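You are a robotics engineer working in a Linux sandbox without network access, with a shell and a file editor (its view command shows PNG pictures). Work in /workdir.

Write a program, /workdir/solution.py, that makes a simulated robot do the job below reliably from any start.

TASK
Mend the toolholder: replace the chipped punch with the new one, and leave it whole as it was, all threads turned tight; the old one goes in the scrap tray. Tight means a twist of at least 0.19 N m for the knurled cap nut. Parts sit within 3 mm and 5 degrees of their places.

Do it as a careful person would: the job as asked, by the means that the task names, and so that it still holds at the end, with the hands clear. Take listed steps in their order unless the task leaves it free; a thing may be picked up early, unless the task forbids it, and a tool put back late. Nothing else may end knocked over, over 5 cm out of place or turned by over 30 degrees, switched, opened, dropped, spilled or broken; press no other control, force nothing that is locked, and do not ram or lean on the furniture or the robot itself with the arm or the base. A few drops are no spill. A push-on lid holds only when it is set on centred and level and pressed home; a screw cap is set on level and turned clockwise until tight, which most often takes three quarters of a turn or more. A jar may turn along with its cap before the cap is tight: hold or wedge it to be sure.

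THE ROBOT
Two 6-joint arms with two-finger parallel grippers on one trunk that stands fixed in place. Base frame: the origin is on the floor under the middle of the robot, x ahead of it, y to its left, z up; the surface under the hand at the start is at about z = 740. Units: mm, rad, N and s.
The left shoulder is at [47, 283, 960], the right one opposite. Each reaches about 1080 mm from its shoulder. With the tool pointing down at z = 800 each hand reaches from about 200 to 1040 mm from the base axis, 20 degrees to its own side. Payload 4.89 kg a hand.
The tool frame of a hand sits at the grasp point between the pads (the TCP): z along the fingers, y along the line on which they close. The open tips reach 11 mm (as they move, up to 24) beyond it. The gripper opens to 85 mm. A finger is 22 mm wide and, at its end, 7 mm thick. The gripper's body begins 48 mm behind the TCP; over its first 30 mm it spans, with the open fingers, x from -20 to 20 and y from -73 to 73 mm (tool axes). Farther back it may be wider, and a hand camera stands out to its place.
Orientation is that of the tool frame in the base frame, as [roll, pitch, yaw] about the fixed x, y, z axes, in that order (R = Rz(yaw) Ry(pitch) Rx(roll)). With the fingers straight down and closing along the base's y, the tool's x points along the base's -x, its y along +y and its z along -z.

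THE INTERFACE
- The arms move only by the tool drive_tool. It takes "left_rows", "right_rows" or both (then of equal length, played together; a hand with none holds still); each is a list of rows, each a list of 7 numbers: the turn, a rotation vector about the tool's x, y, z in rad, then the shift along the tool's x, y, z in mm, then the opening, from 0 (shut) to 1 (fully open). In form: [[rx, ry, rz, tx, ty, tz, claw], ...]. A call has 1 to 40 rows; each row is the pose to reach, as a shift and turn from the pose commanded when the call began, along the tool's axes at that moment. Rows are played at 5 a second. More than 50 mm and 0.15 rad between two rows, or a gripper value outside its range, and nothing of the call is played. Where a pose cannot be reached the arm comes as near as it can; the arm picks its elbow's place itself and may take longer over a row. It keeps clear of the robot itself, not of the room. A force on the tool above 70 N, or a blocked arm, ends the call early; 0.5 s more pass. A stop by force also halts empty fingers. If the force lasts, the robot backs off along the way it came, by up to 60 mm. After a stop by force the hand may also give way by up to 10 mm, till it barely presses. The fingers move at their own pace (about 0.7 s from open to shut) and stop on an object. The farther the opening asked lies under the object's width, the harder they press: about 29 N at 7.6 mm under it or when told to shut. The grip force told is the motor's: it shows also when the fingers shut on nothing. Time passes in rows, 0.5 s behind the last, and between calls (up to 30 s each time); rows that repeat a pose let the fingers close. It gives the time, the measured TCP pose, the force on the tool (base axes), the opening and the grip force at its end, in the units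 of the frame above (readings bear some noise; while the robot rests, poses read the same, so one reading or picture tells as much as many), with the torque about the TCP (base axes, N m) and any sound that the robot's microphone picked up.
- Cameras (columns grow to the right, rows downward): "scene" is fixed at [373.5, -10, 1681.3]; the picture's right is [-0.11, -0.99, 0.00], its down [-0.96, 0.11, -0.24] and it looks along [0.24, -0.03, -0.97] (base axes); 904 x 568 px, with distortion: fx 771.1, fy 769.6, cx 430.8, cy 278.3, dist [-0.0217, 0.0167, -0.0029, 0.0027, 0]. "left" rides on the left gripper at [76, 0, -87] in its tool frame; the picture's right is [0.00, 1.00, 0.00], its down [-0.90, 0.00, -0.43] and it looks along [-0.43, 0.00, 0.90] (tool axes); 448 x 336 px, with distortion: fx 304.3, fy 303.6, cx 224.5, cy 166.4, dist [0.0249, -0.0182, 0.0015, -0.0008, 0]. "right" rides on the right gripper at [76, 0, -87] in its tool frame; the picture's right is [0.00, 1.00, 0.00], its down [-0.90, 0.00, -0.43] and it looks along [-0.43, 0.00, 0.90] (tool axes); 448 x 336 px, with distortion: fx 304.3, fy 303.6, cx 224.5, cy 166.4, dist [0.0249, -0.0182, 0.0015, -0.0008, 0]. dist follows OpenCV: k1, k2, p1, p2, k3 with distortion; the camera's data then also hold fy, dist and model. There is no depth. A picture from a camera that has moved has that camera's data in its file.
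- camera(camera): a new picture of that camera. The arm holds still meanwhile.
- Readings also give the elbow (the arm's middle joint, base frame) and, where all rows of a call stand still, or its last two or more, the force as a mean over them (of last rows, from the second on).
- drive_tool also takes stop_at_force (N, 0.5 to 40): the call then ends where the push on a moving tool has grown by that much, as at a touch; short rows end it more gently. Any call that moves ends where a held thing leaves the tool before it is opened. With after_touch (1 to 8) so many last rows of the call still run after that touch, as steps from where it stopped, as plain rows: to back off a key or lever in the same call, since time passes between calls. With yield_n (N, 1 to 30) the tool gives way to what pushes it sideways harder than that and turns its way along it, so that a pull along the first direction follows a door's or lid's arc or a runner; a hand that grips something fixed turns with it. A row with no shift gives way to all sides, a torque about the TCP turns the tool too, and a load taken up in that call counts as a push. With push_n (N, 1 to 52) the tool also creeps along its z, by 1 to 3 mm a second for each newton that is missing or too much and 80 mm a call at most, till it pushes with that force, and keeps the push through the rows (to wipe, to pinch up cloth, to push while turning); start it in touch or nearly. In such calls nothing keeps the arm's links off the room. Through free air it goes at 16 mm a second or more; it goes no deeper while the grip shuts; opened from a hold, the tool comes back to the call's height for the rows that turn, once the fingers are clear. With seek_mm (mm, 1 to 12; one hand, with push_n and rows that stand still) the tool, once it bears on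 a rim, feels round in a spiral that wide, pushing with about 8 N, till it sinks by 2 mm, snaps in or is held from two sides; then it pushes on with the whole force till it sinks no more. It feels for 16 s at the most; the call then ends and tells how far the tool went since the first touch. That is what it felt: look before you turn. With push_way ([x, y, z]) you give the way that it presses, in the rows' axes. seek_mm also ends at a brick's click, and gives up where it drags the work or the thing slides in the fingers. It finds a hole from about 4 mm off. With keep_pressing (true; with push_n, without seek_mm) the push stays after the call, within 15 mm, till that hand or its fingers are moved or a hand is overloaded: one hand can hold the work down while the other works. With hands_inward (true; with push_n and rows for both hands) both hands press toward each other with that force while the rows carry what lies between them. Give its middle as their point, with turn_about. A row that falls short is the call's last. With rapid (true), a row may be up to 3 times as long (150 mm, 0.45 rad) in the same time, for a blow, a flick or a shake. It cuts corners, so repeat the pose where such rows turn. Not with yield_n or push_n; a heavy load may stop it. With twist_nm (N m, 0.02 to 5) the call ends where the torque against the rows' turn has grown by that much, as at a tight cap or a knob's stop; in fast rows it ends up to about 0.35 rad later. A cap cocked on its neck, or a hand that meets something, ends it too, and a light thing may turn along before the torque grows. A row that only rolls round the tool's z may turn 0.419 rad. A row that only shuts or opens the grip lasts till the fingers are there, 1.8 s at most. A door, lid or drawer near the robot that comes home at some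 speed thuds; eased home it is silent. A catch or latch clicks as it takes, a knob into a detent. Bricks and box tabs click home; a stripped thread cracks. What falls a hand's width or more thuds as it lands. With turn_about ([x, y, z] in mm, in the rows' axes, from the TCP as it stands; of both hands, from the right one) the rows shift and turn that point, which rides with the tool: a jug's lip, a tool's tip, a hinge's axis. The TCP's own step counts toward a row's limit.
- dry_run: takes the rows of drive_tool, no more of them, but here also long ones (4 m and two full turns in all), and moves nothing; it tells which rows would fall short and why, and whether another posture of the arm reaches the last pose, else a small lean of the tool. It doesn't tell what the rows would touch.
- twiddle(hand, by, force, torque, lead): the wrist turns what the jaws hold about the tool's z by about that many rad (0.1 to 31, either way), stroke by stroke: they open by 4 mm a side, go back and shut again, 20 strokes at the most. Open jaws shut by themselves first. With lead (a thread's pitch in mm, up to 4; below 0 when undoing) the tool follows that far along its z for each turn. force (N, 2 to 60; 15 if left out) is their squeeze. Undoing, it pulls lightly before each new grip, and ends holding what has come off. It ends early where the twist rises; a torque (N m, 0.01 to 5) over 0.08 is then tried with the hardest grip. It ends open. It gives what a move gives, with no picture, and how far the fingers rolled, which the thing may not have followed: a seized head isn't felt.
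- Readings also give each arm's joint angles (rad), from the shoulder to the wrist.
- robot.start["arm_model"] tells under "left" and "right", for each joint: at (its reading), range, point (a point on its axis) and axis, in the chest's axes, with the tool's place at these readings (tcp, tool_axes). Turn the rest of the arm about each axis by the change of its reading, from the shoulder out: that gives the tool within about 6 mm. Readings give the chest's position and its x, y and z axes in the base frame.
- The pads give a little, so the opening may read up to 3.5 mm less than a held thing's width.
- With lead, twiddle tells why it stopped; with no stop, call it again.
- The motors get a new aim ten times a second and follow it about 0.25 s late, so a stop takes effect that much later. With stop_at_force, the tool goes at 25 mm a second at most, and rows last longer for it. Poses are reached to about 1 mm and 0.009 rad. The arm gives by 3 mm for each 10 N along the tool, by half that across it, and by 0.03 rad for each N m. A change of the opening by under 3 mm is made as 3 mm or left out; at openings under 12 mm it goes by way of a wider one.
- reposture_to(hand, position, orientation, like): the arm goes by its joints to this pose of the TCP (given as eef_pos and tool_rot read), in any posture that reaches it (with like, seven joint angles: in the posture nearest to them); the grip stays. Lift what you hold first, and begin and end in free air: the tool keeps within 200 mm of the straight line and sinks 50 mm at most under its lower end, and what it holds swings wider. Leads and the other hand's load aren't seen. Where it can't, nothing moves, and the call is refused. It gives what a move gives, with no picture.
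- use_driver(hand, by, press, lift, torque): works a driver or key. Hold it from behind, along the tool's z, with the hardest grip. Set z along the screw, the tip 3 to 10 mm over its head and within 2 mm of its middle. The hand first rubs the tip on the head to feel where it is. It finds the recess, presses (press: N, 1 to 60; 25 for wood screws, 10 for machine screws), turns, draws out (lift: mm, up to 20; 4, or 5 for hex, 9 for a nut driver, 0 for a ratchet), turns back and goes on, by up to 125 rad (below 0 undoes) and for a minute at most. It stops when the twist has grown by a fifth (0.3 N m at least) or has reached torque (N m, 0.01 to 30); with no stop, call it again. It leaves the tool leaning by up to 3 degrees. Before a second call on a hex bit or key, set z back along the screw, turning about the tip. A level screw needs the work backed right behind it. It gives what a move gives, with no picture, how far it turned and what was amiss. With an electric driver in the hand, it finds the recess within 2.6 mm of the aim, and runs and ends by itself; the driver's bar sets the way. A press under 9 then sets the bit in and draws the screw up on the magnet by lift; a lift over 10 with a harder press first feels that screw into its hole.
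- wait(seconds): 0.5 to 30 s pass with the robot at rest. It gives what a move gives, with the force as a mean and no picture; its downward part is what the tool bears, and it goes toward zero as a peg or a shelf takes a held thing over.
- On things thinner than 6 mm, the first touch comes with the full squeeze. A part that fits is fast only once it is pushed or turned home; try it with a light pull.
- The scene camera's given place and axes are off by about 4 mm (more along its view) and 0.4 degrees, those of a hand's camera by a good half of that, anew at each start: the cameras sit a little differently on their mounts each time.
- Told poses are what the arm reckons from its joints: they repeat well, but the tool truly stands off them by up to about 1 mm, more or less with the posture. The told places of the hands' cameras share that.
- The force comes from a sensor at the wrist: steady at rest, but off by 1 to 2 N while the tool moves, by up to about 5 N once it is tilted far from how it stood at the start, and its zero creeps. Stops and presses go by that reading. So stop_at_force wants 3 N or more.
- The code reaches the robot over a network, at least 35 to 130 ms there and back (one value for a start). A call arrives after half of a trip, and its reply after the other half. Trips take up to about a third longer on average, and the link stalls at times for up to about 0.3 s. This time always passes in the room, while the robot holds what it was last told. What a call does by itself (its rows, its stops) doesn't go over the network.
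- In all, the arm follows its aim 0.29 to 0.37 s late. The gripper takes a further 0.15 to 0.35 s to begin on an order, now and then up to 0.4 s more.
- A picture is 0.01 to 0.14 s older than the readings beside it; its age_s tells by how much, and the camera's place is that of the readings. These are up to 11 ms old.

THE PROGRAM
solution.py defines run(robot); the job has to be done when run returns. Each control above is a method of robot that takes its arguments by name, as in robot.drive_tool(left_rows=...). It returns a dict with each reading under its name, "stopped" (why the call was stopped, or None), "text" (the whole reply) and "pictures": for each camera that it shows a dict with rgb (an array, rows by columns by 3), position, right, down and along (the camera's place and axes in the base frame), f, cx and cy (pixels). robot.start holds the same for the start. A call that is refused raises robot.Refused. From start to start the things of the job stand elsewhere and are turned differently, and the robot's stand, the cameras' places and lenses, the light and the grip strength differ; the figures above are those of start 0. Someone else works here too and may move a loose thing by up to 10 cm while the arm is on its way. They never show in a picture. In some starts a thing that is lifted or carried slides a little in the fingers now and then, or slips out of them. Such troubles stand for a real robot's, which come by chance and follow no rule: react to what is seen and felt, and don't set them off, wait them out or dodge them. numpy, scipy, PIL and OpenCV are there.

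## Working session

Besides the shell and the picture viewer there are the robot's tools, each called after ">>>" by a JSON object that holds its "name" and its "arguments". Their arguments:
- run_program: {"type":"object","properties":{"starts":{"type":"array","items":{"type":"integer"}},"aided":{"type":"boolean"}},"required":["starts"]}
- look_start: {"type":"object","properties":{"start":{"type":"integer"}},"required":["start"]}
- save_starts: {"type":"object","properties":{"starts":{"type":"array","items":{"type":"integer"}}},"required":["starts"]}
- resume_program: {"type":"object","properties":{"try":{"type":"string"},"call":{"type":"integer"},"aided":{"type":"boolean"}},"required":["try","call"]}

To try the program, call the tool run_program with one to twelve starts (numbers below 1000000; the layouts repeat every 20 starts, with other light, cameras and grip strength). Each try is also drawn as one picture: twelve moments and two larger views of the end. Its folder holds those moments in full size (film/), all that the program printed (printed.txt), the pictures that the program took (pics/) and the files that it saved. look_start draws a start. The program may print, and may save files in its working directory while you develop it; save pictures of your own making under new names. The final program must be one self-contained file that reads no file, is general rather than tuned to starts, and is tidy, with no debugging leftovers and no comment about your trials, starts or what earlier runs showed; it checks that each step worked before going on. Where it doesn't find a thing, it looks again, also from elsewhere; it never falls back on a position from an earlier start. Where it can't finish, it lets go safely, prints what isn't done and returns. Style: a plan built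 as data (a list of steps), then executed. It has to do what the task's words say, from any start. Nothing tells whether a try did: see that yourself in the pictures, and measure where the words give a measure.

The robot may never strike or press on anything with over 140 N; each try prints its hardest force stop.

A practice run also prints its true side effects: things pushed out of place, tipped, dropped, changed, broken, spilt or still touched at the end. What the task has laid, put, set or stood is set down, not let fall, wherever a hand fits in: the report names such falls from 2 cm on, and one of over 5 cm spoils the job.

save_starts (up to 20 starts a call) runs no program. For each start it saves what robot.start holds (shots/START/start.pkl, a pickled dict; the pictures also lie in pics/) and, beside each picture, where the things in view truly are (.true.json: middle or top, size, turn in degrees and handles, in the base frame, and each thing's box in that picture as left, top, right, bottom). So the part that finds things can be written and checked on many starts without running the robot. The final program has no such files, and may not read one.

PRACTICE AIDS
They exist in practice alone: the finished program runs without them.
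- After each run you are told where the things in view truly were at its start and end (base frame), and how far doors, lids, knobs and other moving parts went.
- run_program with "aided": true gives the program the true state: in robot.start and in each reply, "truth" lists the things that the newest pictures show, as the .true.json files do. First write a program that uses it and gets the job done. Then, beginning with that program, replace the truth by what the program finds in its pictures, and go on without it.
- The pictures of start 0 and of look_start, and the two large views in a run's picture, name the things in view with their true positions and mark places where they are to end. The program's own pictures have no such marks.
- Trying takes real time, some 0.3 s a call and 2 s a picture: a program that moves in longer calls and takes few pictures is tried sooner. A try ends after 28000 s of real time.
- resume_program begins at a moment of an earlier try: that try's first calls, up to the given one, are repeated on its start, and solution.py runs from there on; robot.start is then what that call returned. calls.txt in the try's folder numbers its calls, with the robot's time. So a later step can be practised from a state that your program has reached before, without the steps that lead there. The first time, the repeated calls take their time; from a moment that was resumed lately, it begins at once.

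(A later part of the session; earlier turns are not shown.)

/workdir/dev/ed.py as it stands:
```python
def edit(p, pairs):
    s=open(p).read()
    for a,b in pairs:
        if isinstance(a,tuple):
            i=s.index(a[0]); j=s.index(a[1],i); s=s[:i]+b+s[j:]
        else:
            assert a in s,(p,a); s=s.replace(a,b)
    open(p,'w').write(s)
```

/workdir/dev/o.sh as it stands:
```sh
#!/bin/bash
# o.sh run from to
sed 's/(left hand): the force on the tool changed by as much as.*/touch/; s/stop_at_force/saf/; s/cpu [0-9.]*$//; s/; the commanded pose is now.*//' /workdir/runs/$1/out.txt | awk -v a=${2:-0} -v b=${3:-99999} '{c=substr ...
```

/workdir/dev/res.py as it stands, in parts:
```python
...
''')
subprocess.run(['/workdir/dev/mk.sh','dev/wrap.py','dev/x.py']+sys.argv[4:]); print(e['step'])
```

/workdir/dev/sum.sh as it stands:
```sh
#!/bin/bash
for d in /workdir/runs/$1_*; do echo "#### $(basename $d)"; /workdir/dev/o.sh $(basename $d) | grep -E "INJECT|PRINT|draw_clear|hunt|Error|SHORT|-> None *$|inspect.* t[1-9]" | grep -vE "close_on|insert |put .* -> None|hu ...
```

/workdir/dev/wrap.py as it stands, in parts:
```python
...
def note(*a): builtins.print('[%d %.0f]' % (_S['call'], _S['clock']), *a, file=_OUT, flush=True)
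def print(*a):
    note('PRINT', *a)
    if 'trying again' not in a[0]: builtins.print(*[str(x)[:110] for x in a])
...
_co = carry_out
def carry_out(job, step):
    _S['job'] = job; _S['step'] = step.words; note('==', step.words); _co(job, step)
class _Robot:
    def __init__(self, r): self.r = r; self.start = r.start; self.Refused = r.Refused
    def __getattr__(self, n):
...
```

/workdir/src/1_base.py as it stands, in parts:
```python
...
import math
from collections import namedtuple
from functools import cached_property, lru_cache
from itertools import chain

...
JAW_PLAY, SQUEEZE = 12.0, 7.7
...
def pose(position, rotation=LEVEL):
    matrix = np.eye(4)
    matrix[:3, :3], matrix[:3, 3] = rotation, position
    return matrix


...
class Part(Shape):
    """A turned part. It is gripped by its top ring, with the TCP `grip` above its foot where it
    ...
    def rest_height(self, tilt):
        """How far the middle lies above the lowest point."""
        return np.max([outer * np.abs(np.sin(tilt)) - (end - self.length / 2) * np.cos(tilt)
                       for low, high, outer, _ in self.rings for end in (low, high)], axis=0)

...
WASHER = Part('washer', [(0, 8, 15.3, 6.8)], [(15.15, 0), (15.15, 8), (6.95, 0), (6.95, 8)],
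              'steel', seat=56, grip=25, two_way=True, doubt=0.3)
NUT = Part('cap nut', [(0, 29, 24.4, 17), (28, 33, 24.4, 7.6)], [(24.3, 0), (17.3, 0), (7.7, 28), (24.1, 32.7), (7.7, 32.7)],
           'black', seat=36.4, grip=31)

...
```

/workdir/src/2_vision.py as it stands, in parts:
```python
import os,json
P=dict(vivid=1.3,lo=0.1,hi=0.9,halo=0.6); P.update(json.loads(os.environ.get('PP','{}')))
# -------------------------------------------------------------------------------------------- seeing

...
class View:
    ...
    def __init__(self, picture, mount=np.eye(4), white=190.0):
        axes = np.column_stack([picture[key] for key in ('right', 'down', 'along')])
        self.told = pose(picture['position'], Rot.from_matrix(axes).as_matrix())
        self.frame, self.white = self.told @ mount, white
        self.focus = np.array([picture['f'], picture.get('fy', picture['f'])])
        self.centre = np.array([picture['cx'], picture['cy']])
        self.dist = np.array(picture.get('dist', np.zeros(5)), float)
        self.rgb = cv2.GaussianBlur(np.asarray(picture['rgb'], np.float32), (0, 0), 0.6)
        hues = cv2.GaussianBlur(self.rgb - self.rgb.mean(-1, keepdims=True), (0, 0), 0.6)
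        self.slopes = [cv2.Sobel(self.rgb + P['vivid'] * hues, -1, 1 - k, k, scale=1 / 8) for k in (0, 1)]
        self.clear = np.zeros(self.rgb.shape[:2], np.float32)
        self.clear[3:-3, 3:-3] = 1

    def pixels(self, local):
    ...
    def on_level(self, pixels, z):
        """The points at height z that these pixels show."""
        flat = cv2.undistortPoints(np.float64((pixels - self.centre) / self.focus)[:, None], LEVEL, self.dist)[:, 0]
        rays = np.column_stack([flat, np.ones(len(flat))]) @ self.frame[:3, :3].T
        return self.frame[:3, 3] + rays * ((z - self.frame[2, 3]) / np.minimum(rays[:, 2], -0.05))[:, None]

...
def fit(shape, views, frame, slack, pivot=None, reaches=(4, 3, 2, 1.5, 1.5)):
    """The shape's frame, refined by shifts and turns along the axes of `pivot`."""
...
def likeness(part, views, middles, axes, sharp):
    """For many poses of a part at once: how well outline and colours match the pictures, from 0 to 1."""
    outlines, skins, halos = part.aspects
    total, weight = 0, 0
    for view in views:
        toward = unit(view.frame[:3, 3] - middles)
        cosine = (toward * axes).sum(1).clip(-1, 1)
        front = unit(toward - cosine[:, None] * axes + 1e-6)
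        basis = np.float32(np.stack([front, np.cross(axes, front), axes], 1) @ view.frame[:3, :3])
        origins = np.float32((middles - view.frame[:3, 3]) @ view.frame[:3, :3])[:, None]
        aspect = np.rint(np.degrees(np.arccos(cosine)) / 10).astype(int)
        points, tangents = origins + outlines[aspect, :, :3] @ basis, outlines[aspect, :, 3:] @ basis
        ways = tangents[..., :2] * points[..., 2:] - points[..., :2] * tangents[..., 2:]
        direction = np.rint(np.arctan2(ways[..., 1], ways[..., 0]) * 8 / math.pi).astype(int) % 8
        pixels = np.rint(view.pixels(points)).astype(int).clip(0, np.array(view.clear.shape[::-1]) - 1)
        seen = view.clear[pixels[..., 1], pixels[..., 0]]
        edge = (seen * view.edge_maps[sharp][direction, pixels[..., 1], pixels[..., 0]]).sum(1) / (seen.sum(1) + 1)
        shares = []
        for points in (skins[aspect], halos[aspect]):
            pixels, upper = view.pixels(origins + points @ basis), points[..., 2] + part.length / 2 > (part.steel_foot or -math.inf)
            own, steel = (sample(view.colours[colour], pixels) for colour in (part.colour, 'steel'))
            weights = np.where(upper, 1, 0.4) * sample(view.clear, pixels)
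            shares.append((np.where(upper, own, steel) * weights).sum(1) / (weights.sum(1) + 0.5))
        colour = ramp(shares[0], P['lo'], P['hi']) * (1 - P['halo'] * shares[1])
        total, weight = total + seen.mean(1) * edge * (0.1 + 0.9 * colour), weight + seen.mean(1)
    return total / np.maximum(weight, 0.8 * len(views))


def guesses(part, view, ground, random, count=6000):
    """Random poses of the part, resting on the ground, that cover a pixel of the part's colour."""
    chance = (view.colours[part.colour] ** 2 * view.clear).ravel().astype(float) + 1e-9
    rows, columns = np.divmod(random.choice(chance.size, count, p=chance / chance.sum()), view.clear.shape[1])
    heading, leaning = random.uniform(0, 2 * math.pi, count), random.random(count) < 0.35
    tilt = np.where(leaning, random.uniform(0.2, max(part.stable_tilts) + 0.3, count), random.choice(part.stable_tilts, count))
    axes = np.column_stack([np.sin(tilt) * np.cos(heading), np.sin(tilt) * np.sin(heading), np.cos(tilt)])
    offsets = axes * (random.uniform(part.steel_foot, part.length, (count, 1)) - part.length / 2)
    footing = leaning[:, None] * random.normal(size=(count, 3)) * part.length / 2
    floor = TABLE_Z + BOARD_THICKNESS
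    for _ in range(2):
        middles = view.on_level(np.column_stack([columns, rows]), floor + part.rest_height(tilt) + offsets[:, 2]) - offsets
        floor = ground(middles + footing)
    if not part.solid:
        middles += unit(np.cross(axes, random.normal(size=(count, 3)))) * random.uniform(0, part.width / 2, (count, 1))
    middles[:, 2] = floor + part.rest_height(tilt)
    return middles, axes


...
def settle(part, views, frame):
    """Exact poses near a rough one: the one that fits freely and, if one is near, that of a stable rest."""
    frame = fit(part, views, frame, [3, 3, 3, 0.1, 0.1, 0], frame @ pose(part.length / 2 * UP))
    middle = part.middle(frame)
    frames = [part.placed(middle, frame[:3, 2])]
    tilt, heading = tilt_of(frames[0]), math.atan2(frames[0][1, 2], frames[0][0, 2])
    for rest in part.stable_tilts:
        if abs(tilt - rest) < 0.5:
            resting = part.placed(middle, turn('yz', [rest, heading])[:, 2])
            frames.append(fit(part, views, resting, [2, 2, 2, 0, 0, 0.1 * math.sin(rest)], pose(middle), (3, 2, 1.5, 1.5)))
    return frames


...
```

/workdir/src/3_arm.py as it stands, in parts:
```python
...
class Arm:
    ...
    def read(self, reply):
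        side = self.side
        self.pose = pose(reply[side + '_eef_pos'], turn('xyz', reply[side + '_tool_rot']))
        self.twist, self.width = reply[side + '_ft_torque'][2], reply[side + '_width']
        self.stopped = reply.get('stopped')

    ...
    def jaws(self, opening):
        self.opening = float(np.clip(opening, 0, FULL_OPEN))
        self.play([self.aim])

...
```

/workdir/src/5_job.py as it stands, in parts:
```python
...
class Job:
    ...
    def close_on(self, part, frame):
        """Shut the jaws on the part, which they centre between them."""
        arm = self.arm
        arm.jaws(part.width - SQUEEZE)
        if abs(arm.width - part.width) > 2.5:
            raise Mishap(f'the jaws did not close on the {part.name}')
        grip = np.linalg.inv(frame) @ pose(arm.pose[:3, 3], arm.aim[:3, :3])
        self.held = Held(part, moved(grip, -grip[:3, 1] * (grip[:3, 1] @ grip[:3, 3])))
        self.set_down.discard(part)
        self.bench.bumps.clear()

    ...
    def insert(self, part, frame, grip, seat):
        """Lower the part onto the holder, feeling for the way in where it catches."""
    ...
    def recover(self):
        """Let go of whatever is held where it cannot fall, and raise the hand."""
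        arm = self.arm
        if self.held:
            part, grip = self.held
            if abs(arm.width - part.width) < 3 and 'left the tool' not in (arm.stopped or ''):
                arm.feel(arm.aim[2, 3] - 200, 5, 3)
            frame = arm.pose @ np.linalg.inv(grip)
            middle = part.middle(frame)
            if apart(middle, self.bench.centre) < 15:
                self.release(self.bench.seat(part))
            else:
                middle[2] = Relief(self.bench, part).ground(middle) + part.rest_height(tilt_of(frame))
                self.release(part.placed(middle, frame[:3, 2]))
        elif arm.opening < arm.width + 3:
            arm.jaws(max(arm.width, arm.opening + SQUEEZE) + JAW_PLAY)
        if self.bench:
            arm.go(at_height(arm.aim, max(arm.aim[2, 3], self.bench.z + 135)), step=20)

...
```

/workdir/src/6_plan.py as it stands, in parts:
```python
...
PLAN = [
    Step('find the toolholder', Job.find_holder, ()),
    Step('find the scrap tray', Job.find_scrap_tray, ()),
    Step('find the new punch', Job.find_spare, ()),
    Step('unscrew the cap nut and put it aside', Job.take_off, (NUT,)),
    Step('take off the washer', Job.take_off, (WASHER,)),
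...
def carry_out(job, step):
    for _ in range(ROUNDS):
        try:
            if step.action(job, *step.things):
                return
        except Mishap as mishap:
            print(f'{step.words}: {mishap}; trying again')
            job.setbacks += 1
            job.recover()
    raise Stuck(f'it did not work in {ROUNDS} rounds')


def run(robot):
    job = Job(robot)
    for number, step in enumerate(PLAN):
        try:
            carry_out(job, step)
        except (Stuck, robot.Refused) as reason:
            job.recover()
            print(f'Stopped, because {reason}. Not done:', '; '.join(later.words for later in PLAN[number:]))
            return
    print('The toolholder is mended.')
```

```bash
cd /workdir && cat > /tmp/e.py <<'EOF'
import sys; sys.path.insert(0,'dev')
from ed import edit
edit('src/2_vision.py',[
("""import os,json
P=dict(vivid=1.3,lo=0.1,hi=0.9,halo=0.6); P.update(json.loads(os.environ.get('PP','{}')))
""",""),
("P['vivid']","1.3"),("P['lo'], P['hi']","0.1, 0.9"),("P['halo']","0.6"),
("""            pixels, upper = view.pixels(origins + points @ basis), points[..., 2] + part.length / 2 > (part.steel_foot or -math.inf)
""","""            pixels = view.pixels(origins + points @ basis)
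            upper = points[..., 2] + part.length / 2 > (part.steel_foot or -math.inf)
"""),
("""    tilt = np.where(leaning, random.uniform(0.2, max(part.stable_tilts) + 0.3, count), random.choice(part.stable_tilts, count))
""","""    tilt = np.where(leaning, random.uniform(0.2, max(part.stable_tilts) + 0.3, count),
                    random.choice(part.stable_tilts, count))
"""),
("""        middles = view.on_level(np.column_stack([columns, rows]), floor + part.rest_height(tilt) + offsets[:, 2]) - offsets
""","""        levels = floor + part.rest_height(tilt) + offsets[:, 2]
        middles = view.on_level(np.column_stack([columns, rows]), levels) - offsets
"""),
("""            frames.append(fit(part, views, resting, [2, 2, 2, 0, 0, 0.1 * math.sin(rest)], pose(middle), (3, 2, 1.5, 1.5)))
""","""            slack = [2, 2, 2, 0, 0, 0.1 * math.sin(rest)]
            frames.append(fit(part, views, resting, slack, pose(middle), (3, 2, 1.5, 1.5)))
"""),
])
edit('src/1_base.py',[
("from collections import namedtuple\n","from collections import namedtuple\nfrom contextlib import suppress\n"),
("doubt=0.3)","doubt=0.32)"),
("""NUT = Part('cap nut', [(0, 29, 24.4, 17), (28, 33, 24.4, 7.6)], [(24.3, 0), (17.3, 0), (7.7, 28), (24.1, 32.7), (7.7, 32.7)],
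           'black', seat=36.4, grip=31)""","""NUT = Part('cap nut', [(0, 29, 24.4, 17), (28, 33, 24.4, 7.6)],
           [(24.3, 0), (17.3, 0), (7.7, 28), (24.1, 32.7), (7.7, 32.7)], 'black', seat=36.4, grip=31, doubt=0.19)"""),
("""It has its colour above `steel_foot`.\"\"\"""","""It has its colour above `steel_foot`,
    and a match in the pictures under `doubt` is taken for something else.\"\"\""""),
])
edit('src/5_job.py',[
("""        if abs(arm.width - part.width) > 2.5:
            raise""","""        if abs(arm.width - part.width) > 2.5:
            arm.jaws(max(arm.width, part.width) + JAW_PLAY)
            raise"""),
("""        elif arm.opening < arm.width + 3:
            arm.jaws(max(arm.width, arm.opening + SQUEEZE) + JAW_PLAY)
""",""),
])
edit('src/6_plan.py',[
("except Mishap as mishap:","except (Mishap, job.robot.Refused) as mishap:"),
("""        except (Stuck, robot.Refused) as reason:
            job.recover()
            print(f'Stopped, because {reason}. Not done:', '; '.join(later.words for later in PLAN[number:]))
""","""        except Exception as reason:
            with suppress(robot.Refused):
                job.recover()
            print(f'Stopped: {reason}. Not done:', '; '.join(later.words for later in PLAN[number:]))
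"""),
])
s=open('dev/wrap.py').read()
s=s.replace("""    _S['job'] = job; _S['step'] = step.words; note('==', step.words); _co(job, step)""","""    _S['job'] = job; _S['step'] = step.words; note('==', step.words)
    try: _co(job, step)
    except Exception: note(traceback.format_exc()); raise""")
open('dev/wrap.py','w').write(s)
EOF
python3 /tmp/e.py && dev/mk.sh dev/wrap.py && awk 'length>120{print FILENAME": "FNR": "length}' src/*
```

```text
src/3_arm.py: 94: 123
src/3_arm.py: 129: 124
src/4_bench.py: 32: 123
src/5_job.py: 39: 122
src/5_job.py: 234: 124
src/5_job.py: 346: 128
```

>>> {"name": "run_program", "arguments": {"starts": [14,15,16,17,19,23], "aided": true}}

```text
start 14: the program ran to its end; ended at 502 s after 220 calls; force stops 0; side effects: none; picture: runs/018_start14/film.png
truly, at the start (base frame, mm): punch middle [736.0, -102.0, 789.0], turned 27.0 degrees; knurled cap nut middle [660.0, -40.0, 805.0], turned -90.0 degrees; chipped punch middle [660.0, -40.0, 807.0], turned -90.0 degrees; holder scrap top [670.0, -235.0, 756.0], turned -90.0 degrees; toolholder middle [660.0, -40.0, 774.0], turned -90.0 degrees; toolholder board middle [660.0, -40.0, 749.0], turned -90.0 degrees; scrap tray middle [670.0, -235.0, 766.0], turned -90.0 degrees; toolholder leaflet middle [910.0, 4.0, 873.0], turned -91.0 degrees
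truly, at the end (base frame, mm): punch middle [660.0, -41.0, 807.0], turned 26.0 degrees; knurled cap nut middle [660.0, -40.0, 804.0], turned -167.0 degrees; chipped punch middle [669.0, -236.0, 764.0], turned 89.0 degrees; holder scrap top [670.0, -235.0, 756.0], turned -90.0 degrees; cloth middle [576.0, -720.0, 761.0], its own corners [[486.0, -805.0, 750.0], [486.0, -699.0, 747.0], [654.0, -714.0, 741.0], [588.0, -823.0, 746.0]], 23% lying open
The toolholder is mended.

start 15: the program ran to its end; ended at 533 s after 239 calls; force stops 0; side effects: none; picture: runs/018_start15/film.png
truly, at the start (base frame, mm): punch middle [659.0, 160.0, 789.0], turned -121.0 degrees; knurled cap nut middle [660.0, 60.0, 805.0], turned -90.0 degrees; chipped punch middle [660.0, 60.0, 807.0], turned -90.0 degrees; holder scrap top [670.0, -135.0, 756.0], turned -90.0 degrees; toolholder middle [660.0, 60.0, 774.0], turned -90.0 degrees; scrap tray middle [670.0, -135.0, 766.0], turned -90.0 degrees; toolholder board middle [660.0, 60.0, 749.0], turned -90.0 degrees; toolholder leaflet middle [918.0, 141.0, 873.0], turned -88.0 degrees
truly, at the end (base frame, mm): punch middle [661.0, 60.0, 807.0], turned -122.0 degrees; knurled cap nut middle [660.0, 60.0, 804.0], turned 179.0 degrees; chipped punch middle [670.0, -131.0, 765.0], turned 89.0 degrees; holder scrap top [670.0, -135.0, 756.0], turned -90.0 degrees; cloth middle [576.0, -620.0, 761.0], its own corners [[486.0, -705.0, 750.0], [486.0, -599.0, 747.0], [654.0, -615.0, 741.0], [588.0, -723.0, 746.0]], 23% lying open
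The toolholder is mended.

start 16: the program ran to its end; ended at 530 s after 220 calls; force stops 0; side effects: none; picture: runs/018_start16/film.png
truly, at the start (base frame, mm): punch middle [641.0, -33.0, 789.0], turned 50.0 degrees; knurled cap nut middle [610.0, 60.0, 805.0], turned -90.0 degrees; chipped punch middle [610.0, 60.0, 807.0], turned -90.0 degrees; holder scrap top [620.0, -135.0, 756.0], turned -90.0 degrees; scrap tray middle [620.0, -135.0, 766.0], turned -90.0 degrees; toolholder middle [610.0, 60.0, 774.0], turned -90.0 degrees; toolholder board middle [610.0, 60.0, 749.0], turned -90.0 degrees; toolholder leaflet middle [866.0, 35.0, 873.0], turned -88.0 degrees
truly, at the end (base frame, mm): punch middle [610.0, 61.0, 807.0], turned 49.0 degrees; knurled cap nut middle [610.0, 60.0, 804.0], turned 178.0 degrees; chipped punch middle [619.0, -136.0, 765.0], turned 89.0 degrees; holder scrap top [620.0, -135.0, 756.0], turned -90.0 degrees; cloth middle [526.0, -620.0, 761.0], its own corners [[436.0, -705.0, 750.0], [436.0, -599.0, 747.0], [604.0, -615.0, 741.0], [538.0, -723.0, 746.0]], 23% lying open
The toolholder is mended.

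start 17: the program ran to its end; ended at 509 s after 221 calls; force stops 0; side effects: none; picture: runs/018_start17/film.png
truly, at the start (base frame, mm): punch middle [620.0, 168.0, 789.0], turned -17.0 degrees; knurled cap nut middle [610.0, 10.0, 805.0], turned -90.0 degrees; chipped punch middle [610.0, 10.0, 807.0], turned -90.0 degrees; holder scrap top [620.0, -185.0, 756.0], turned -90.0 degrees; scrap tray middle [620.0, -185.0, 766.0], turned -90.0 degrees; toolholder middle [610.0, 10.0, 774.0], turned -90.0 degrees; toolholder board middle [610.0, 10.0, 749.0], turned -90.0 degrees; toolholder leaflet middle [870.0, 4.0, 873.0], turned -92.0 degrees
truly, at the end (base frame, mm): punch middle [610.0, 10.0, 807.0], turned -18.0 degrees; knurled cap nut middle [610.0, 10.0, 804.0], turned -167.0 degrees; chipped punch middle [619.0, -183.0, 765.0], turned 88.0 degrees; holder scrap top [620.0, -185.0, 756.0], turned -90.0 degrees; cloth middle [526.0, -670.0, 761.0], its own corners [[436.0, -755.0, 750.0], [436.0, -649.0, 747.0], [604.0, -665.0, 741.0], [538.0, -773.0, 746.0]], 23% lying open
The toolholder is mended.

start 19: the program ran to its end; ended at 513 s after 235 calls; force stops 0; side effects: none; picture: runs/018_start19/film.png
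truly, at the start (base frame, mm): punch middle [751.0, 330.0, 789.0], turned 174.0 degrees; knurled cap nut middle [660.0, 110.0, 805.0], turned -90.0 degrees; chipped punch middle [660.0, 110.0, 807.0], turned -90.0 degrees; holder scrap top [670.0, -85.0, 756.0], turned -90.0 degrees; scrap tray middle [670.0, -85.0, 766.0], turned -90.0 degrees; toolholder middle [660.0, 110.0, 774.0], turned -90.0 degrees; toolholder board middle [660.0, 110.0, 749.0], turned -90.0 degrees
truly, at the end (base frame, mm): punch middle [660.0, 111.0, 807.0], turned 173.0 degrees; knurled cap nut middle [660.0, 110.0, 804.0], turned -178.0 degrees; chipped punch middle [669.0, -85.0, 764.0], turned 89.0 degrees; holder scrap top [670.0, -85.0, 756.0], turned -90.0 degrees; cloth middle [576.0, -570.0, 761.0], its own corners [[486.0, -655.0, 750.0], [486.0, -549.0, 747.0], [654.0, -565.0, 741.0], [588.0, -673.0, 746.0]], 23% lying open
The toolholder is mended.

start 23: the program ran to its end; ended at 557 s after 260 calls; force stops 0; side effects: none; picture: runs/018_start23/film.png
truly, at the start (base frame, mm): punch middle [937.0, 125.0, 789.0], turned 66.0 degrees; knurled cap nut middle [860.0, 60.0, 805.0], turned -90.0 degrees; chipped punch middle [860.0, 60.0, 807.0], turned -90.0 degrees; holder scrap top [870.0, -135.0, 756.0], turned -90.0 degrees; scrap tray middle [870.0, -135.0, 766.0], turned -90.0 degrees; toolholder middle [860.0, 60.0, 774.0], turned -90.0 degrees; toolholder board middle [860.0, 60.0, 749.0], turned -90.0 degrees
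truly, at the end (base frame, mm): punch middle [860.0, 61.0, 807.0], turned 65.0 degrees; knurled cap nut middle [860.0, 60.0, 804.0], turned 175.0 degrees; chipped punch middle [865.0, -133.0, 765.0], turned 90.0 degrees; holder scrap top [870.0, -135.0, 756.0], turned -90.0 degrees
The toolholder is mended.
```

```bash
cd /workdir && dev/sum.sh 018; dev/o.sh 018_start14 | head -150
```

```text
#### 018_start14
[22 36] inspect new punch [ 735.8 -101.9  751.9] t1 -> [ 735.4 -101.1  752. ] t0 TRUE [736.0, -102.0, 789.0] t0 err [-0.6  0.9  0. ] 
[105 235] inspect chipped punch [ 705.4 -234.9  767. ] t94 -> [ 705.2 -235.9  767. ] t94 TRUE [669.0, -236.0, 764.0] t94 err [-0.7  0.4  0.4] 
[215 493] inspect chipped punch [ 705.2 -235.9  767. ] t94 -> [ 705.2 -236.4  767. ] t94 TRUE [669.0, -236.0, 764.0] t94 err [-0.8 -0.1  0.4] 
[220 502]  The toolholder is mended.
#### 018_start15
[23 37] inspect new punch [661.3 161.8 752.5] t1 -> [660.  160.  752.4] t0 TRUE [659.0, 160.0, 789.0] t0 err [ 1.  -0.   0.4] 
[106 240] inspect chipped punch [ 706.6 -134.9  767.4] t94 -> [ 708.3 -130.2  767.4] t94 TRUE [670.0, -131.0, 765.0] t94 err [ 1.4 -0.6 -0.2] 
[134 291]  put the sleeve back: the jaws did not close on the sleeve
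[234 524] inspect chipped punch [ 708.3 -130.2  767.4] t94 -> [ 707.8 -130.2  767.4] t94 TRUE [670.0, -131.0, 765.0] t94 err [ 0.9 -0.6 -0.2] 
[239 533]  The toolholder is mended.
#### 018_start16
[22 39] inspect new punch [640.2 -34.  751.5] t1 -> [640.2 -32.8 751.8] t0 TRUE [641.0, -33.0, 789.0] t0 err [-0.8  0.2 -0.2] 
[105 253] inspect chipped punch [ 655.  -134.8  766.8] t94 -> [ 655.1 -135.8  766.8] t94 TRUE [619.0, -136.0, 765.0] t94 err [-0.9  0.6 -0.8] 
[215 521] inspect chipped punch [ 655.1 -135.8  766.8] t94 -> [ 655.2 -135.6  766.8] t94 TRUE [619.0, -136.0, 765.0] t94 err [-0.7  0.9 -0.8] 
[220 530]  The toolholder is mended.
#### 018_start17
[106 242] inspect chipped punch [ 656.  -185.7  767.3] t94 -> [ 655.8 -182.8  767.3] t94 TRUE [619.0, -183.0, 765.0] t94 err [-0.1 -0.3 -0.3] 
[216 500] inspect chipped punch [ 655.8 -182.8  767.3] t94 -> [ 655.3 -182.8  767.3] t94 TRUE [619.0, -183.0, 765.0] t94 err [-0.6 -0.3 -0.3] 
[221 509]  The toolholder is mended.
#### 018_start19
[23 36] inspect new punch [752.5 332.7 752.1] t6 -> [751.3 330.5 752. ] t0 TRUE [751.0, 330.0, 789.0] t0 err [0.3 0.5 0. ] 
[106 232] inspect chipped punch [706.5 -84.5 767. ] t94 -> [706.4 -84.3 767. ] t94 TRUE [669.0, -85.0, 764.0] t94 err [0.5 0.6 0.4] 
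[230 503] inspect chipped punch [706.4 -84.3 767. ] t94 -> [706.9 -84.1 767. ] t94 TRUE [669.0, -85.0, 764.0] t94 err [1.  0.8 0.4] 
[235 513]  The toolholder is mended.
#### 018_start23
[112 242] inspect chipped punch [ 902.5 -132.5  767.2] t94 -> [ 902.3 -132.7  767.2] t94 TRUE [865.0, -134.0, 765.0] t94 err [ 0.4  1.2 -0.4] 
[255 549] inspect chipped punch [ 902.3 -132.7  767.2] t94 -> [ 903.1 -132.9  767.2] t94 TRUE [865.0, -133.0, 765.0] t94 err [ 1.2 -0.1 -0.4] 
[260 557]  The toolholder is mended.
[0 0] == find the toolholder
[12 25]    drive 22 {'saf': 4} [659.2, -39.7, 845.5] F [0.6, -0.5, 1.3] tw 0.02 w 15.2 stopped in row 19 touch
[12 25] gauge 15 61.40 -> 71.29  
[12 25] measure_holder [658. -39. 752.] t0 -> True [659.4 -39.6 752. ] t0 mount [ 1.7 -2.  -5. ] white [181.3 193.3 192.5] 
[12 25] == find the scrap tray
[16 28] == find the new punch
[18 30] candidates new punch 1 -> ((0.48, [ 735.8 -101.9  751.9] t1), (0.35, [ 880.5 -132.9  761.9] t45), (0.26, [729.4 -98.8 760. ] t90))
[22 36] candidates new punch 2 -> ((0.63, [ 736.  -102.1  751.6] t1), (0.23, [779.4 -99.1 740.2] t28), (0.16, [ 809.8 -119.   745.9] t58))
[22 36] recognise new punch 2 -> (0.52, [ 735.4 -101.1  752.4] t0)
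[22 36] inspect new punch [ 735.8 -101.9  751.9] t1 -> [ 735.4 -101.1  752. ] t0 TRUE [736.0, -102.0, 789.0] t0 err [-0.6  0.9  0. ] 
[22 36] hunt new punch [659.4 -39.6 752. ] -> [ 735.4 -101.1  752. ] t0  
[22 36] == unscrew the cap nut and put it aside
[25 45]    drive 20 {'saf': 4} [659.6, -39.7, 845.6] F [0.0, -0.2, 1.2] tw 0.02 w 14.8 stopped in row 20 touch
[25 45] gauge 15 69.40 -> 69.50  
[30 58]    drive 14 {'saf': 6} [659.1, -40.2, 819.5] F [0.3, 0.2, 0.4] tw 0.03 w 61.2  
[31 59]    drive 1 {} [659.3, -39.7, 819.6] F [1.2, 0.8, 0.1] tw 0.02 w 48.8  
[31 59] close_on cap nut [659.4 -39.9 788.5] t0 -> None  
[33 64]    drive 1 {} [659.6, -40.5, 820.7] F [0.3, 0.0, -0.3] tw 0.0 w 61.2  
[36 70]    drive 1 {} [659.8, -39.5, 821.0] F [0.5, 0.4, 0.4] tw 0.01 w 48.8  
[36 70] close_on cap nut [659.4 -39.9 789.9] t0 -> None  
[38 75]    drive 1 {} [659.9, -39.3, 822.4] F [0.0, -0.5, -0.3] tw 0.0 w 61.2  
[41 81]    drive 1 {} [659.9, -39.4, 822.5] F [-0.1, 0.6, 0.0] tw -0.03 w 48.8  
[41 81] close_on cap nut [659.4 -39.9 791.2] t0 -> None  
[43 87]    drive 1 {} [659.9, -39.4, 823.8] F [0.4, -0.1, -0.6] tw 0.01 w 60.4  
[46 93]    drive 1 {} [659.8, -39.5, 823.7] F [0.3, 0.1, 0.8] tw 0.04 w 48.8  
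[46 93] close_on cap nut [659.4 -39.9 792.6] t0 -> None  
[48 98]    drive 1 {} [660.1, -39.5, 825.2] F [-0.3, 0.1, 0.1] tw 0.0 w 60.4  
[51 104]    drive 1 {} [659.8, -39.6, 825.4] F [0.7, 0.4, -0.6] tw 0.02 w 48.8  
[51 104] close_on cap nut [659.4 -39.9 793.9] t0 -> None  
[53 111]    drive 12 {'saf': 9} [659.4, -39.4, 883.5] F [0.1, -0.2, -2.5] tw 0.0 w 48.8  
[55 120]    drive 18 {'saf': 5} [566.6, 39.6, 793.1] F [0.6, -0.1, -1.7] tw 0.03 w 48.8  
[56 122]    drive 13 {'saf': 4} [567.2, 39.6, 783.7] F [0.4, 0.1, -2.3] tw 0.02 w 48.8 stopped in row 8 touch
[57 123]    drive 1 {} [567.2, 39.6, 783.8] F [0.4, -0.1, -0.1] tw 0.02 w 61.2  
[57 123] put [567.1  39.7 752. ] t0 -> None  
[57 123] == take off the washer
[60 132]    drive 21 {'saf': 4} [658.9, -40.2, 840.2] F [0.7, -0.2, 1.2] tw 0.03 w 15.2 stopped in row 21 touch
[60 132] gauge 15 64 -> 64.10  
[65 140]    drive 12 {'saf': 6} [658.9, -39.7, 833.3] F [0.3, 0.6, 0.4] tw 0.04 w 42.8  
[66 141]    drive 1 {} [658.9, -39.8, 833.5] F [0.4, 0.2, 0.3] tw 0.03 w 30.8  
[66 141] close_on washer [659.5 -40.1 808.1] t0 -> None  
[67 144]    drive 9 {'saf': 9} [659.5, -39.8, 877.2] F [0.9, -0.3, -1.3] tw 0.0 w 30.8  
[69 150]    drive 19 {'saf': 5} [568.1, -121.6, 787.3] F [0.4, 0.1, -0.5] tw 0.03 w 30.8  
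[70 152]    drive 13 {'saf': 4} [568.0, -121.5, 777.5] F [0.8, -0.1, 1.1] tw 0.03 w 30.8 stopped in row 8 touch
[71 154]    drive 1 {} [568.0, -121.5, 777.5] F [0.4, 0.0, 0.5] tw 0.02 w 42.8  
[71 154] put [ 568.9 -121.7  752. ] t0 -> None  
[71 154] == take off the sleeve
[74 163]    drive 24 {'saf': 4} [659.8, -40.3, 832.0] F [-0.2, 0.1, 1.2] tw 0.03 w 14.8 stopped in row 24 touch
[74 163] gauge 15 56 -> 55.90  
[79 172]    drive 15 {'saf': 6} [659.6, -40.6, 821.8] F [0.5, 0.2, 0.1] tw 0.04 w 32.8  
[80 173]    drive 1 {} [659.7, -40.1, 821.8] F [0.5, 0.3, 0.5] tw 0.03 w 21.2  
[80 173] close_on sleeve [659.4 -40.2 777.9] t0 -> None  
[81 177]    drive 15 {'saf': 9} [659.7, -40.3, 895.8] F [0.4, 0.1, -1.4] tw 0.02 w 21.2  
[83 183]    drive 19 {'saf': 5} [646.4, 87.4, 806.1] F [0.2, -0.2, 0.2] tw 0.04 w 21.2  
[84 185]    drive 14 {'saf': 4} [646.6, 87.3, 795.6] F [0.5, -0.3, 0.2] tw 0.02 w 21.2 stopped in row 8 touch
[85 187]    drive 1 {} [646.5, 87.3, 795.6] F [0.2, -0.3, 0.1] tw 0.02 w 33.2  
[85 187] put [645.4  87.6 752. ] t0 -> None  
[85 187] == lay the chipped punch in the scrap tray
[88 193]    drive 12 {'saf': 4} [659.9, -40.7, 867.9] F [0.8, 0.1, 1.2] tw 0.01 w 0.0 stopped in row 12 touch
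[88 193] gauge 0 92 -> 92.10  
[94 207]    drive 14 {'saf': 6} [642.0, -36.1, 829.2] F [0.1, -2.2, 0.7] tw 0.24 w 23.2  
[95 209]    drive 1 {} [642.0, -35.9, 829.2] F [0.2, -2.4, 0.7] tw 0.27 w 12.0  
[95 209] close_on chipped punch [659.4 -40.2 770.1] t0 -> None  
[96 211]    drive 8 {'saf': 9} [642.1, -36.2, 863.8] F [0.5, -3.0, -1.5] tw 0.28 w 12.0  
[98 221]    drive 15 {'saf': 5} [645.2, -235.1, 790.8] F [0.8, -2.9, -0.9] tw 0.33 w 11.6  
[99 223]    drive 13 {'saf': 4} [645.1, -235.4, 781.5] F [0.9, -2.7, 1.7] tw 0.3 w 11.6 stopped in row 7 touch
[100 225]    drive 1 {} [645.9, -235.1, 781.3] F [0.5, -2.3, 0.0] tw 0.26 w 24.0  
[100 225] put [ 705.4 -234.9  767. ] t94 -> None  
[105 235] candidates chipped punch 2 -> ((0.50, [ 705.4 -236.9  765.6] t92), (0.29, [ 605.4 -230.7  767.7] t91))
[105 235] recognise chipped punch 2 -> (0.36, [ 705.2 -235.9  767.5] t94)
[105 235] inspect chipped punch [ 705.4 -234.9  767. ] t94 -> [ 705.2 -235.9  767. ] t94 TRUE [669.0, -236.0, 764.0] t94 err [-0.7  0.4  0.4] 
[108 239] == put in the new punch
[112 244] candidates new punch 2 -> ((0.62, [ 736.5 -102.2  751.9] t2), (0.17, [ 814.3 -116.   752. ] t60))
[112 244] recognise new punch 2 -> (0.51, [ 735.6 -101.2  752.4] t0)
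[112 244] inspect new punch [ 735.4 -101.1  752. ] t0 -> [ 735.6 -101.2  752. ] t0 TRUE [736.0, -102.0, 789.0] t0 err [-0.4  0.8  0. ] 
[115 251]    drive 16 {'saf': 6} [735.5, -101.4, 817.9] F [0.2, 0.0, -0.4] tw 0.04 w 23.6  
[116 253]    drive 1 {} [735.6, -101.4, 818.0] F [0.1, 0.1, 0.0] tw 0.04 w 12.0  
[116 253] close_on new punch [ 735.6 -101.2  752. ] t0 -> None  
[117 256]    drive 11 {'saf': 9} [735.3, -101.4, 870.0] F [0.8, -0.1, -1.4] tw 0.01 w 12.0  
[119 261]    drive 14 {'saf': 6} [659.6, -40.3, 836.0] F [0.2, 0.2, 0.4] tw 0.03 w 12.0 stopped in row 14 touch
[120 262]    drive 1 {} [659.6, -40.3, 836.0] F [0.0, 0.0, -0.1] tw 0.03 w 24.0  
[120 262] insert new punch [ 735.6 -101.2  752. ] t0 [ 0.  0. 66.] t180 [659.4 -40.2 770. ] t0 -> None  
[123 268]    drive 12 {'saf': 4} [659.6, -40.3, 867.7] F [-0.2, 0.1, 1.3] tw 0.03 w 0.0 stopped in row 12 touch
[123 268] gauge 0 92 -> 91.90  
[123 268] == put the sleeve back
[128 275] candidates sleeve 2 -> ((0.72, [646.8  87.3 752. ] t0))
[128 275] recognise sleeve 2 -> (0.63, [646.8  87.1 751.7] t0)
[128 275] inspect sleeve [645.4  87.6 752. ] t0 -> [646.8  87.1 752. ] t0 TRUE [647.0, 87.0, 767.0] t0 err [-0.2  0.1  0. ] 
[131 284]    drive 20 {'saf': 6} [646.7, 86.6, 796.1] F [0.0, 0.1, 0.5] tw 0.02 w 32.4  
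[132 286]    drive 1 {} [646.6, 86.6, 796.2] F [-0.1, 0.2, 0.4] tw 0.01 w 21.2  
[132 286] close_on sleeve [646.8  87.1 752. ] t0 -> None  
[133 291]    drive 21 {'saf': 9} [646.5, 87.0, 895.7] F [0.4, 0.1, -0.8] tw 0.01 w 21.2  
[135 299]    drive 27 {'saf': 6} [659.6, -40.1, 822.2] F [0.7, 0.4, 0.7] tw 0.04 w 21.2 stopped in row 27 touch
[136 301]    drive 1 {} [659.6, -40.1, 822.2] F [0.7, 0.2, 0.0] tw 0.05 w 33.2  
[136 301] insert sleeve [646.8  87.1 752. ] t0 [ 0.  0. 44.] t180 [659.4 -40.2 778. ] t0 -> None  
[139 309]    drive 24 {'saf': 4} [659.5, -40.5, 831.9] F [-0.4, 0.1, 1.1] tw 0.03 w 15.2 stopped in row 24 touch
[139 309] gauge 15 56 -> 55.80  
[139 309] == put the washer back
[144 316] candidates washer 2 -> ((0.79, [ 569.9 -122.4  753.6] t17), (0.45, [613.  -32.1 758.9] t69))
[144 316] recognise washer 2 -> (0.69, [ 568.5 -121.7  752. ] t0)
[144 316] inspect washer [ 568.9 -121.7  752. ] t0 -> [ 568.5 -121.7  752. ] t0 TRUE [569.0, -122.0, 756.0] t0 err [-0.5  0.3  0. ] 
[147 326]    drive 23 {'saf': 6} [568.3, -122.1, 776.7] F [-0.1, 0.1, -0.2] tw 0.04 w 43.2  
[148 327]    drive 1 {} [568.3, -122.1, 776.8] F [0.2, 0.1, -0.1] tw 0.04 w 30.8  
[148 327] close_on washer [ 568.5 -121.7  752. ] t0 -> None  
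[149 332]    drive 20 {'saf': 9} [567.9, -121.8, 876.8] F [0.0, -0.2, -1.3] tw 0.02 w 30.8  
[151 338]    drive 17 {'saf': 6} [659.3, -40.8, 832.9] F [0.5, -0.2, 0.8] tw 0.03 w 30.8 stopped in row 17 touch
[152 339]    drive 1 {} [659.2, -40.9, 832.9] F [0.4, 0.0, 0.3] tw 0.04 w 42.8  
[152 339] insert washer [ 568.5 -121.7  752. ] t0 [ 0.  0. 25.] t180 [659.4 -40.2 808. ] t0 -> None  
[155 347]    drive 21 {'saf': 4} [659.9, -40.3, 840.3] F [0.7, -0.3, 1.4] tw 0.03 w 14.8 stopped in row 21 touch
[155 347] gauge 15 64 -> 64.20  
[155 347] == set the cap nut on
[160 354] candidates cap nut 2 -> ((0.59, [566.2  39.1 752. ] t1))
[160 354] recognise cap nut 2 -> (0.51, [566.6  39.6 753.2] t0)
[160 354] inspect cap nut [567.1  39.7 752. ] t0 -> [566.6  39.6 752. ] t0 TRUE [567.0, 39.0, 768.0] t0 err [-0.4  0.6  0.5] 
[163 363]    drive 22 {'saf': 6} [566.7, 39.6, 783.2] F [0.0, -0.2, 0.6] tw 0.03 w 61.2  
[164 365]    drive 1 {} [566.6, 39.6, 783.2] F [-0.4, 0.0, 4.1] tw 0.04 w 48.8  
[164 365] close_on cap nut [566.6  39.6 752. ] t0 -> None  
[165 370]    drive 21 {'saf': 9} [566.2, 39.5, 882.9] F [0.3, 0.1, -2.8] tw 0.0 w 48.8  
[167 377]    drive 21 {'saf': 6} [659.7, -39.8, 825.7] F [0.1, -0.7, -1.4] tw 0.0 w 48.8 stopped in row 21 touch
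[168 378]    drive 1 {} [659.6, -39.8, 825.7] F [-0.2, -0.2, 0.8] tw 0.02 w 61.6  
[168 378] insert cap nut [566.6  39.6 752. ] t0 [ 0.  0. 31.] t180 [659.4 -40.2 788.4] t0 -> None  
[171 385]    drive 20 {'saf': 4} [659.6, -40.2, 851.7] F [0.1, -0.3, 0.8] tw 0.02 w 15.2 stopped in row 18 touch
[171 385] gauge 15 69.40 -> 75.60  
[171 385] == turn the cap nut tight
[174 395]    drive 14 {'saf': 6} [659.3, -40.5, 825.3] F [0.3, 0.0, 0.5] tw 0.05 w 60.8  
[175 396]    drive 1 {} [660.1, -39.8, 825.5] F [3.2, 1.8, 0.7] tw 0.01 w 48.8  
[175 396] close_on cap nut [659.4 -40.2 794.6] t0 -> None  
[176 401]    drive 19 {'push_n': 4, 'twist_nm': 0.15} [659.8, -39.7, 824.1] F [-1.1, 3.6, 4.7] tw 0.07 w 48.8  
[177 402]    drive 1 {} [659.8, -39.7, 824.1] F [0.2, -0.5, 0.4] tw 0.02 w 61.2  
[180 410]    drive 1 {} [659.9, -39.7, 823.2] F [2.4, 2.3, 1.7] tw 0.05 w 48.8  
[180 410] close_on cap nut [659.4 -40.2 793.2] t0 -> None  
[181 414]    drive 19 {'push_n': 4, 'twist_nm': 0.15} [659.7, -39.9, 821.7] F [2.0, 3.1, 3.8] tw 0.06 w 48.8  
[182 416]    drive 1 {} [659.7, -39.8, 821.7] F [0.0, 0.3, 0.3] tw 0.01 w 61.2  
[185 423]    drive 1 {} [660.1, -40.0, 821.1] F [2.3, 5.0, -0.1] tw -0.04 w 48.8  
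[185 423] close_on cap nut [659.4 -40.2 791.9] t0 -> None  
[186 428]    drive 19 {'push_n': 4, 'twist_nm': 0.15} [660.0, -40.0, 819.6] F [1.0, 5.3, 3.5] tw 0.07 w 48.8  
[187 430]    drive 1 {} [660.1, -40.0, 819.7] F [0.3, -0.2, 0.1] tw 0.03 w 61.2  
[190 436]    drive 1 {} [659.7, -39.7, 821.3] F [1.3, 4.8, 1.8] tw -0.02 w 48.8  
[190 436] close_on cap nut [659.4 -40.2 790.5] t0 -> None  
[191 441]    drive 19 {'push_n': 4, 'twist_nm': 0.15} [659.3, -39.9, 819.7] F [0.8, 5.6, 4.4] tw 0.05 w 48.8  
[192 442]    drive 3 {'push_n': 4, 'twist_nm': 0.15} [659.3, -39.8, 819.6] F [1.8, 5.5, 4.1] tw 0.05 w 48.8  
[193 444]    drive 1 {} [659.3, -39.8, 819.6] F [0.1, -0.6, 0.4] tw 0.02 w 61.2  
[196 451]    drive 1 {} [659.6, -39.9, 819.5] F [3.4, 4.3, 1.7] tw -0.05 w 48.8  
[196 451] close_on cap nut [659.4 -40.2 789.2] t0 -> None  
[197 462]    drive 40 {'push_n': 4, 'twist_nm': 0.15} [659.6, -40.1, 817.8] F [2.9, 6.0, 3.6] tw 0.04 w 48.8  
[198 467]    drive 32 {'push_n': 4, 'twist_nm': 0.15} [659.5, -40.1, 817.3] F [0.6, 0.4, 0.5] tw -0.14 w 48.8 stopped in row 17 (left hand): the torque grew by the amount asked
[199 468]    drive 1 {} [659.5, -40.1, 817.3] F [1.4, -0.7, 0.2] tw 0.14 w 48.8  
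[200 468]    drive 1 {} [659.5, -40.0, 817.3] F [-0.3, 0.1, 2.1] tw 0.21 w 48.8  
[201 469]    drive 1 {} [659.6, -40.0, 817.3] F [1.6, -0.4, -0.1] tw 0.2 w 48.8  
[202 470]    drive 1 {} [659.8, -40.0, 817.3] F [0.7, 0.3, 0.1] tw 0.18 w 48.8  
[203 471]    drive 1 {} [659.9, -39.9, 817.5] F [0.9, 0.2, 0.4] tw 0.24 w 48.8  
```

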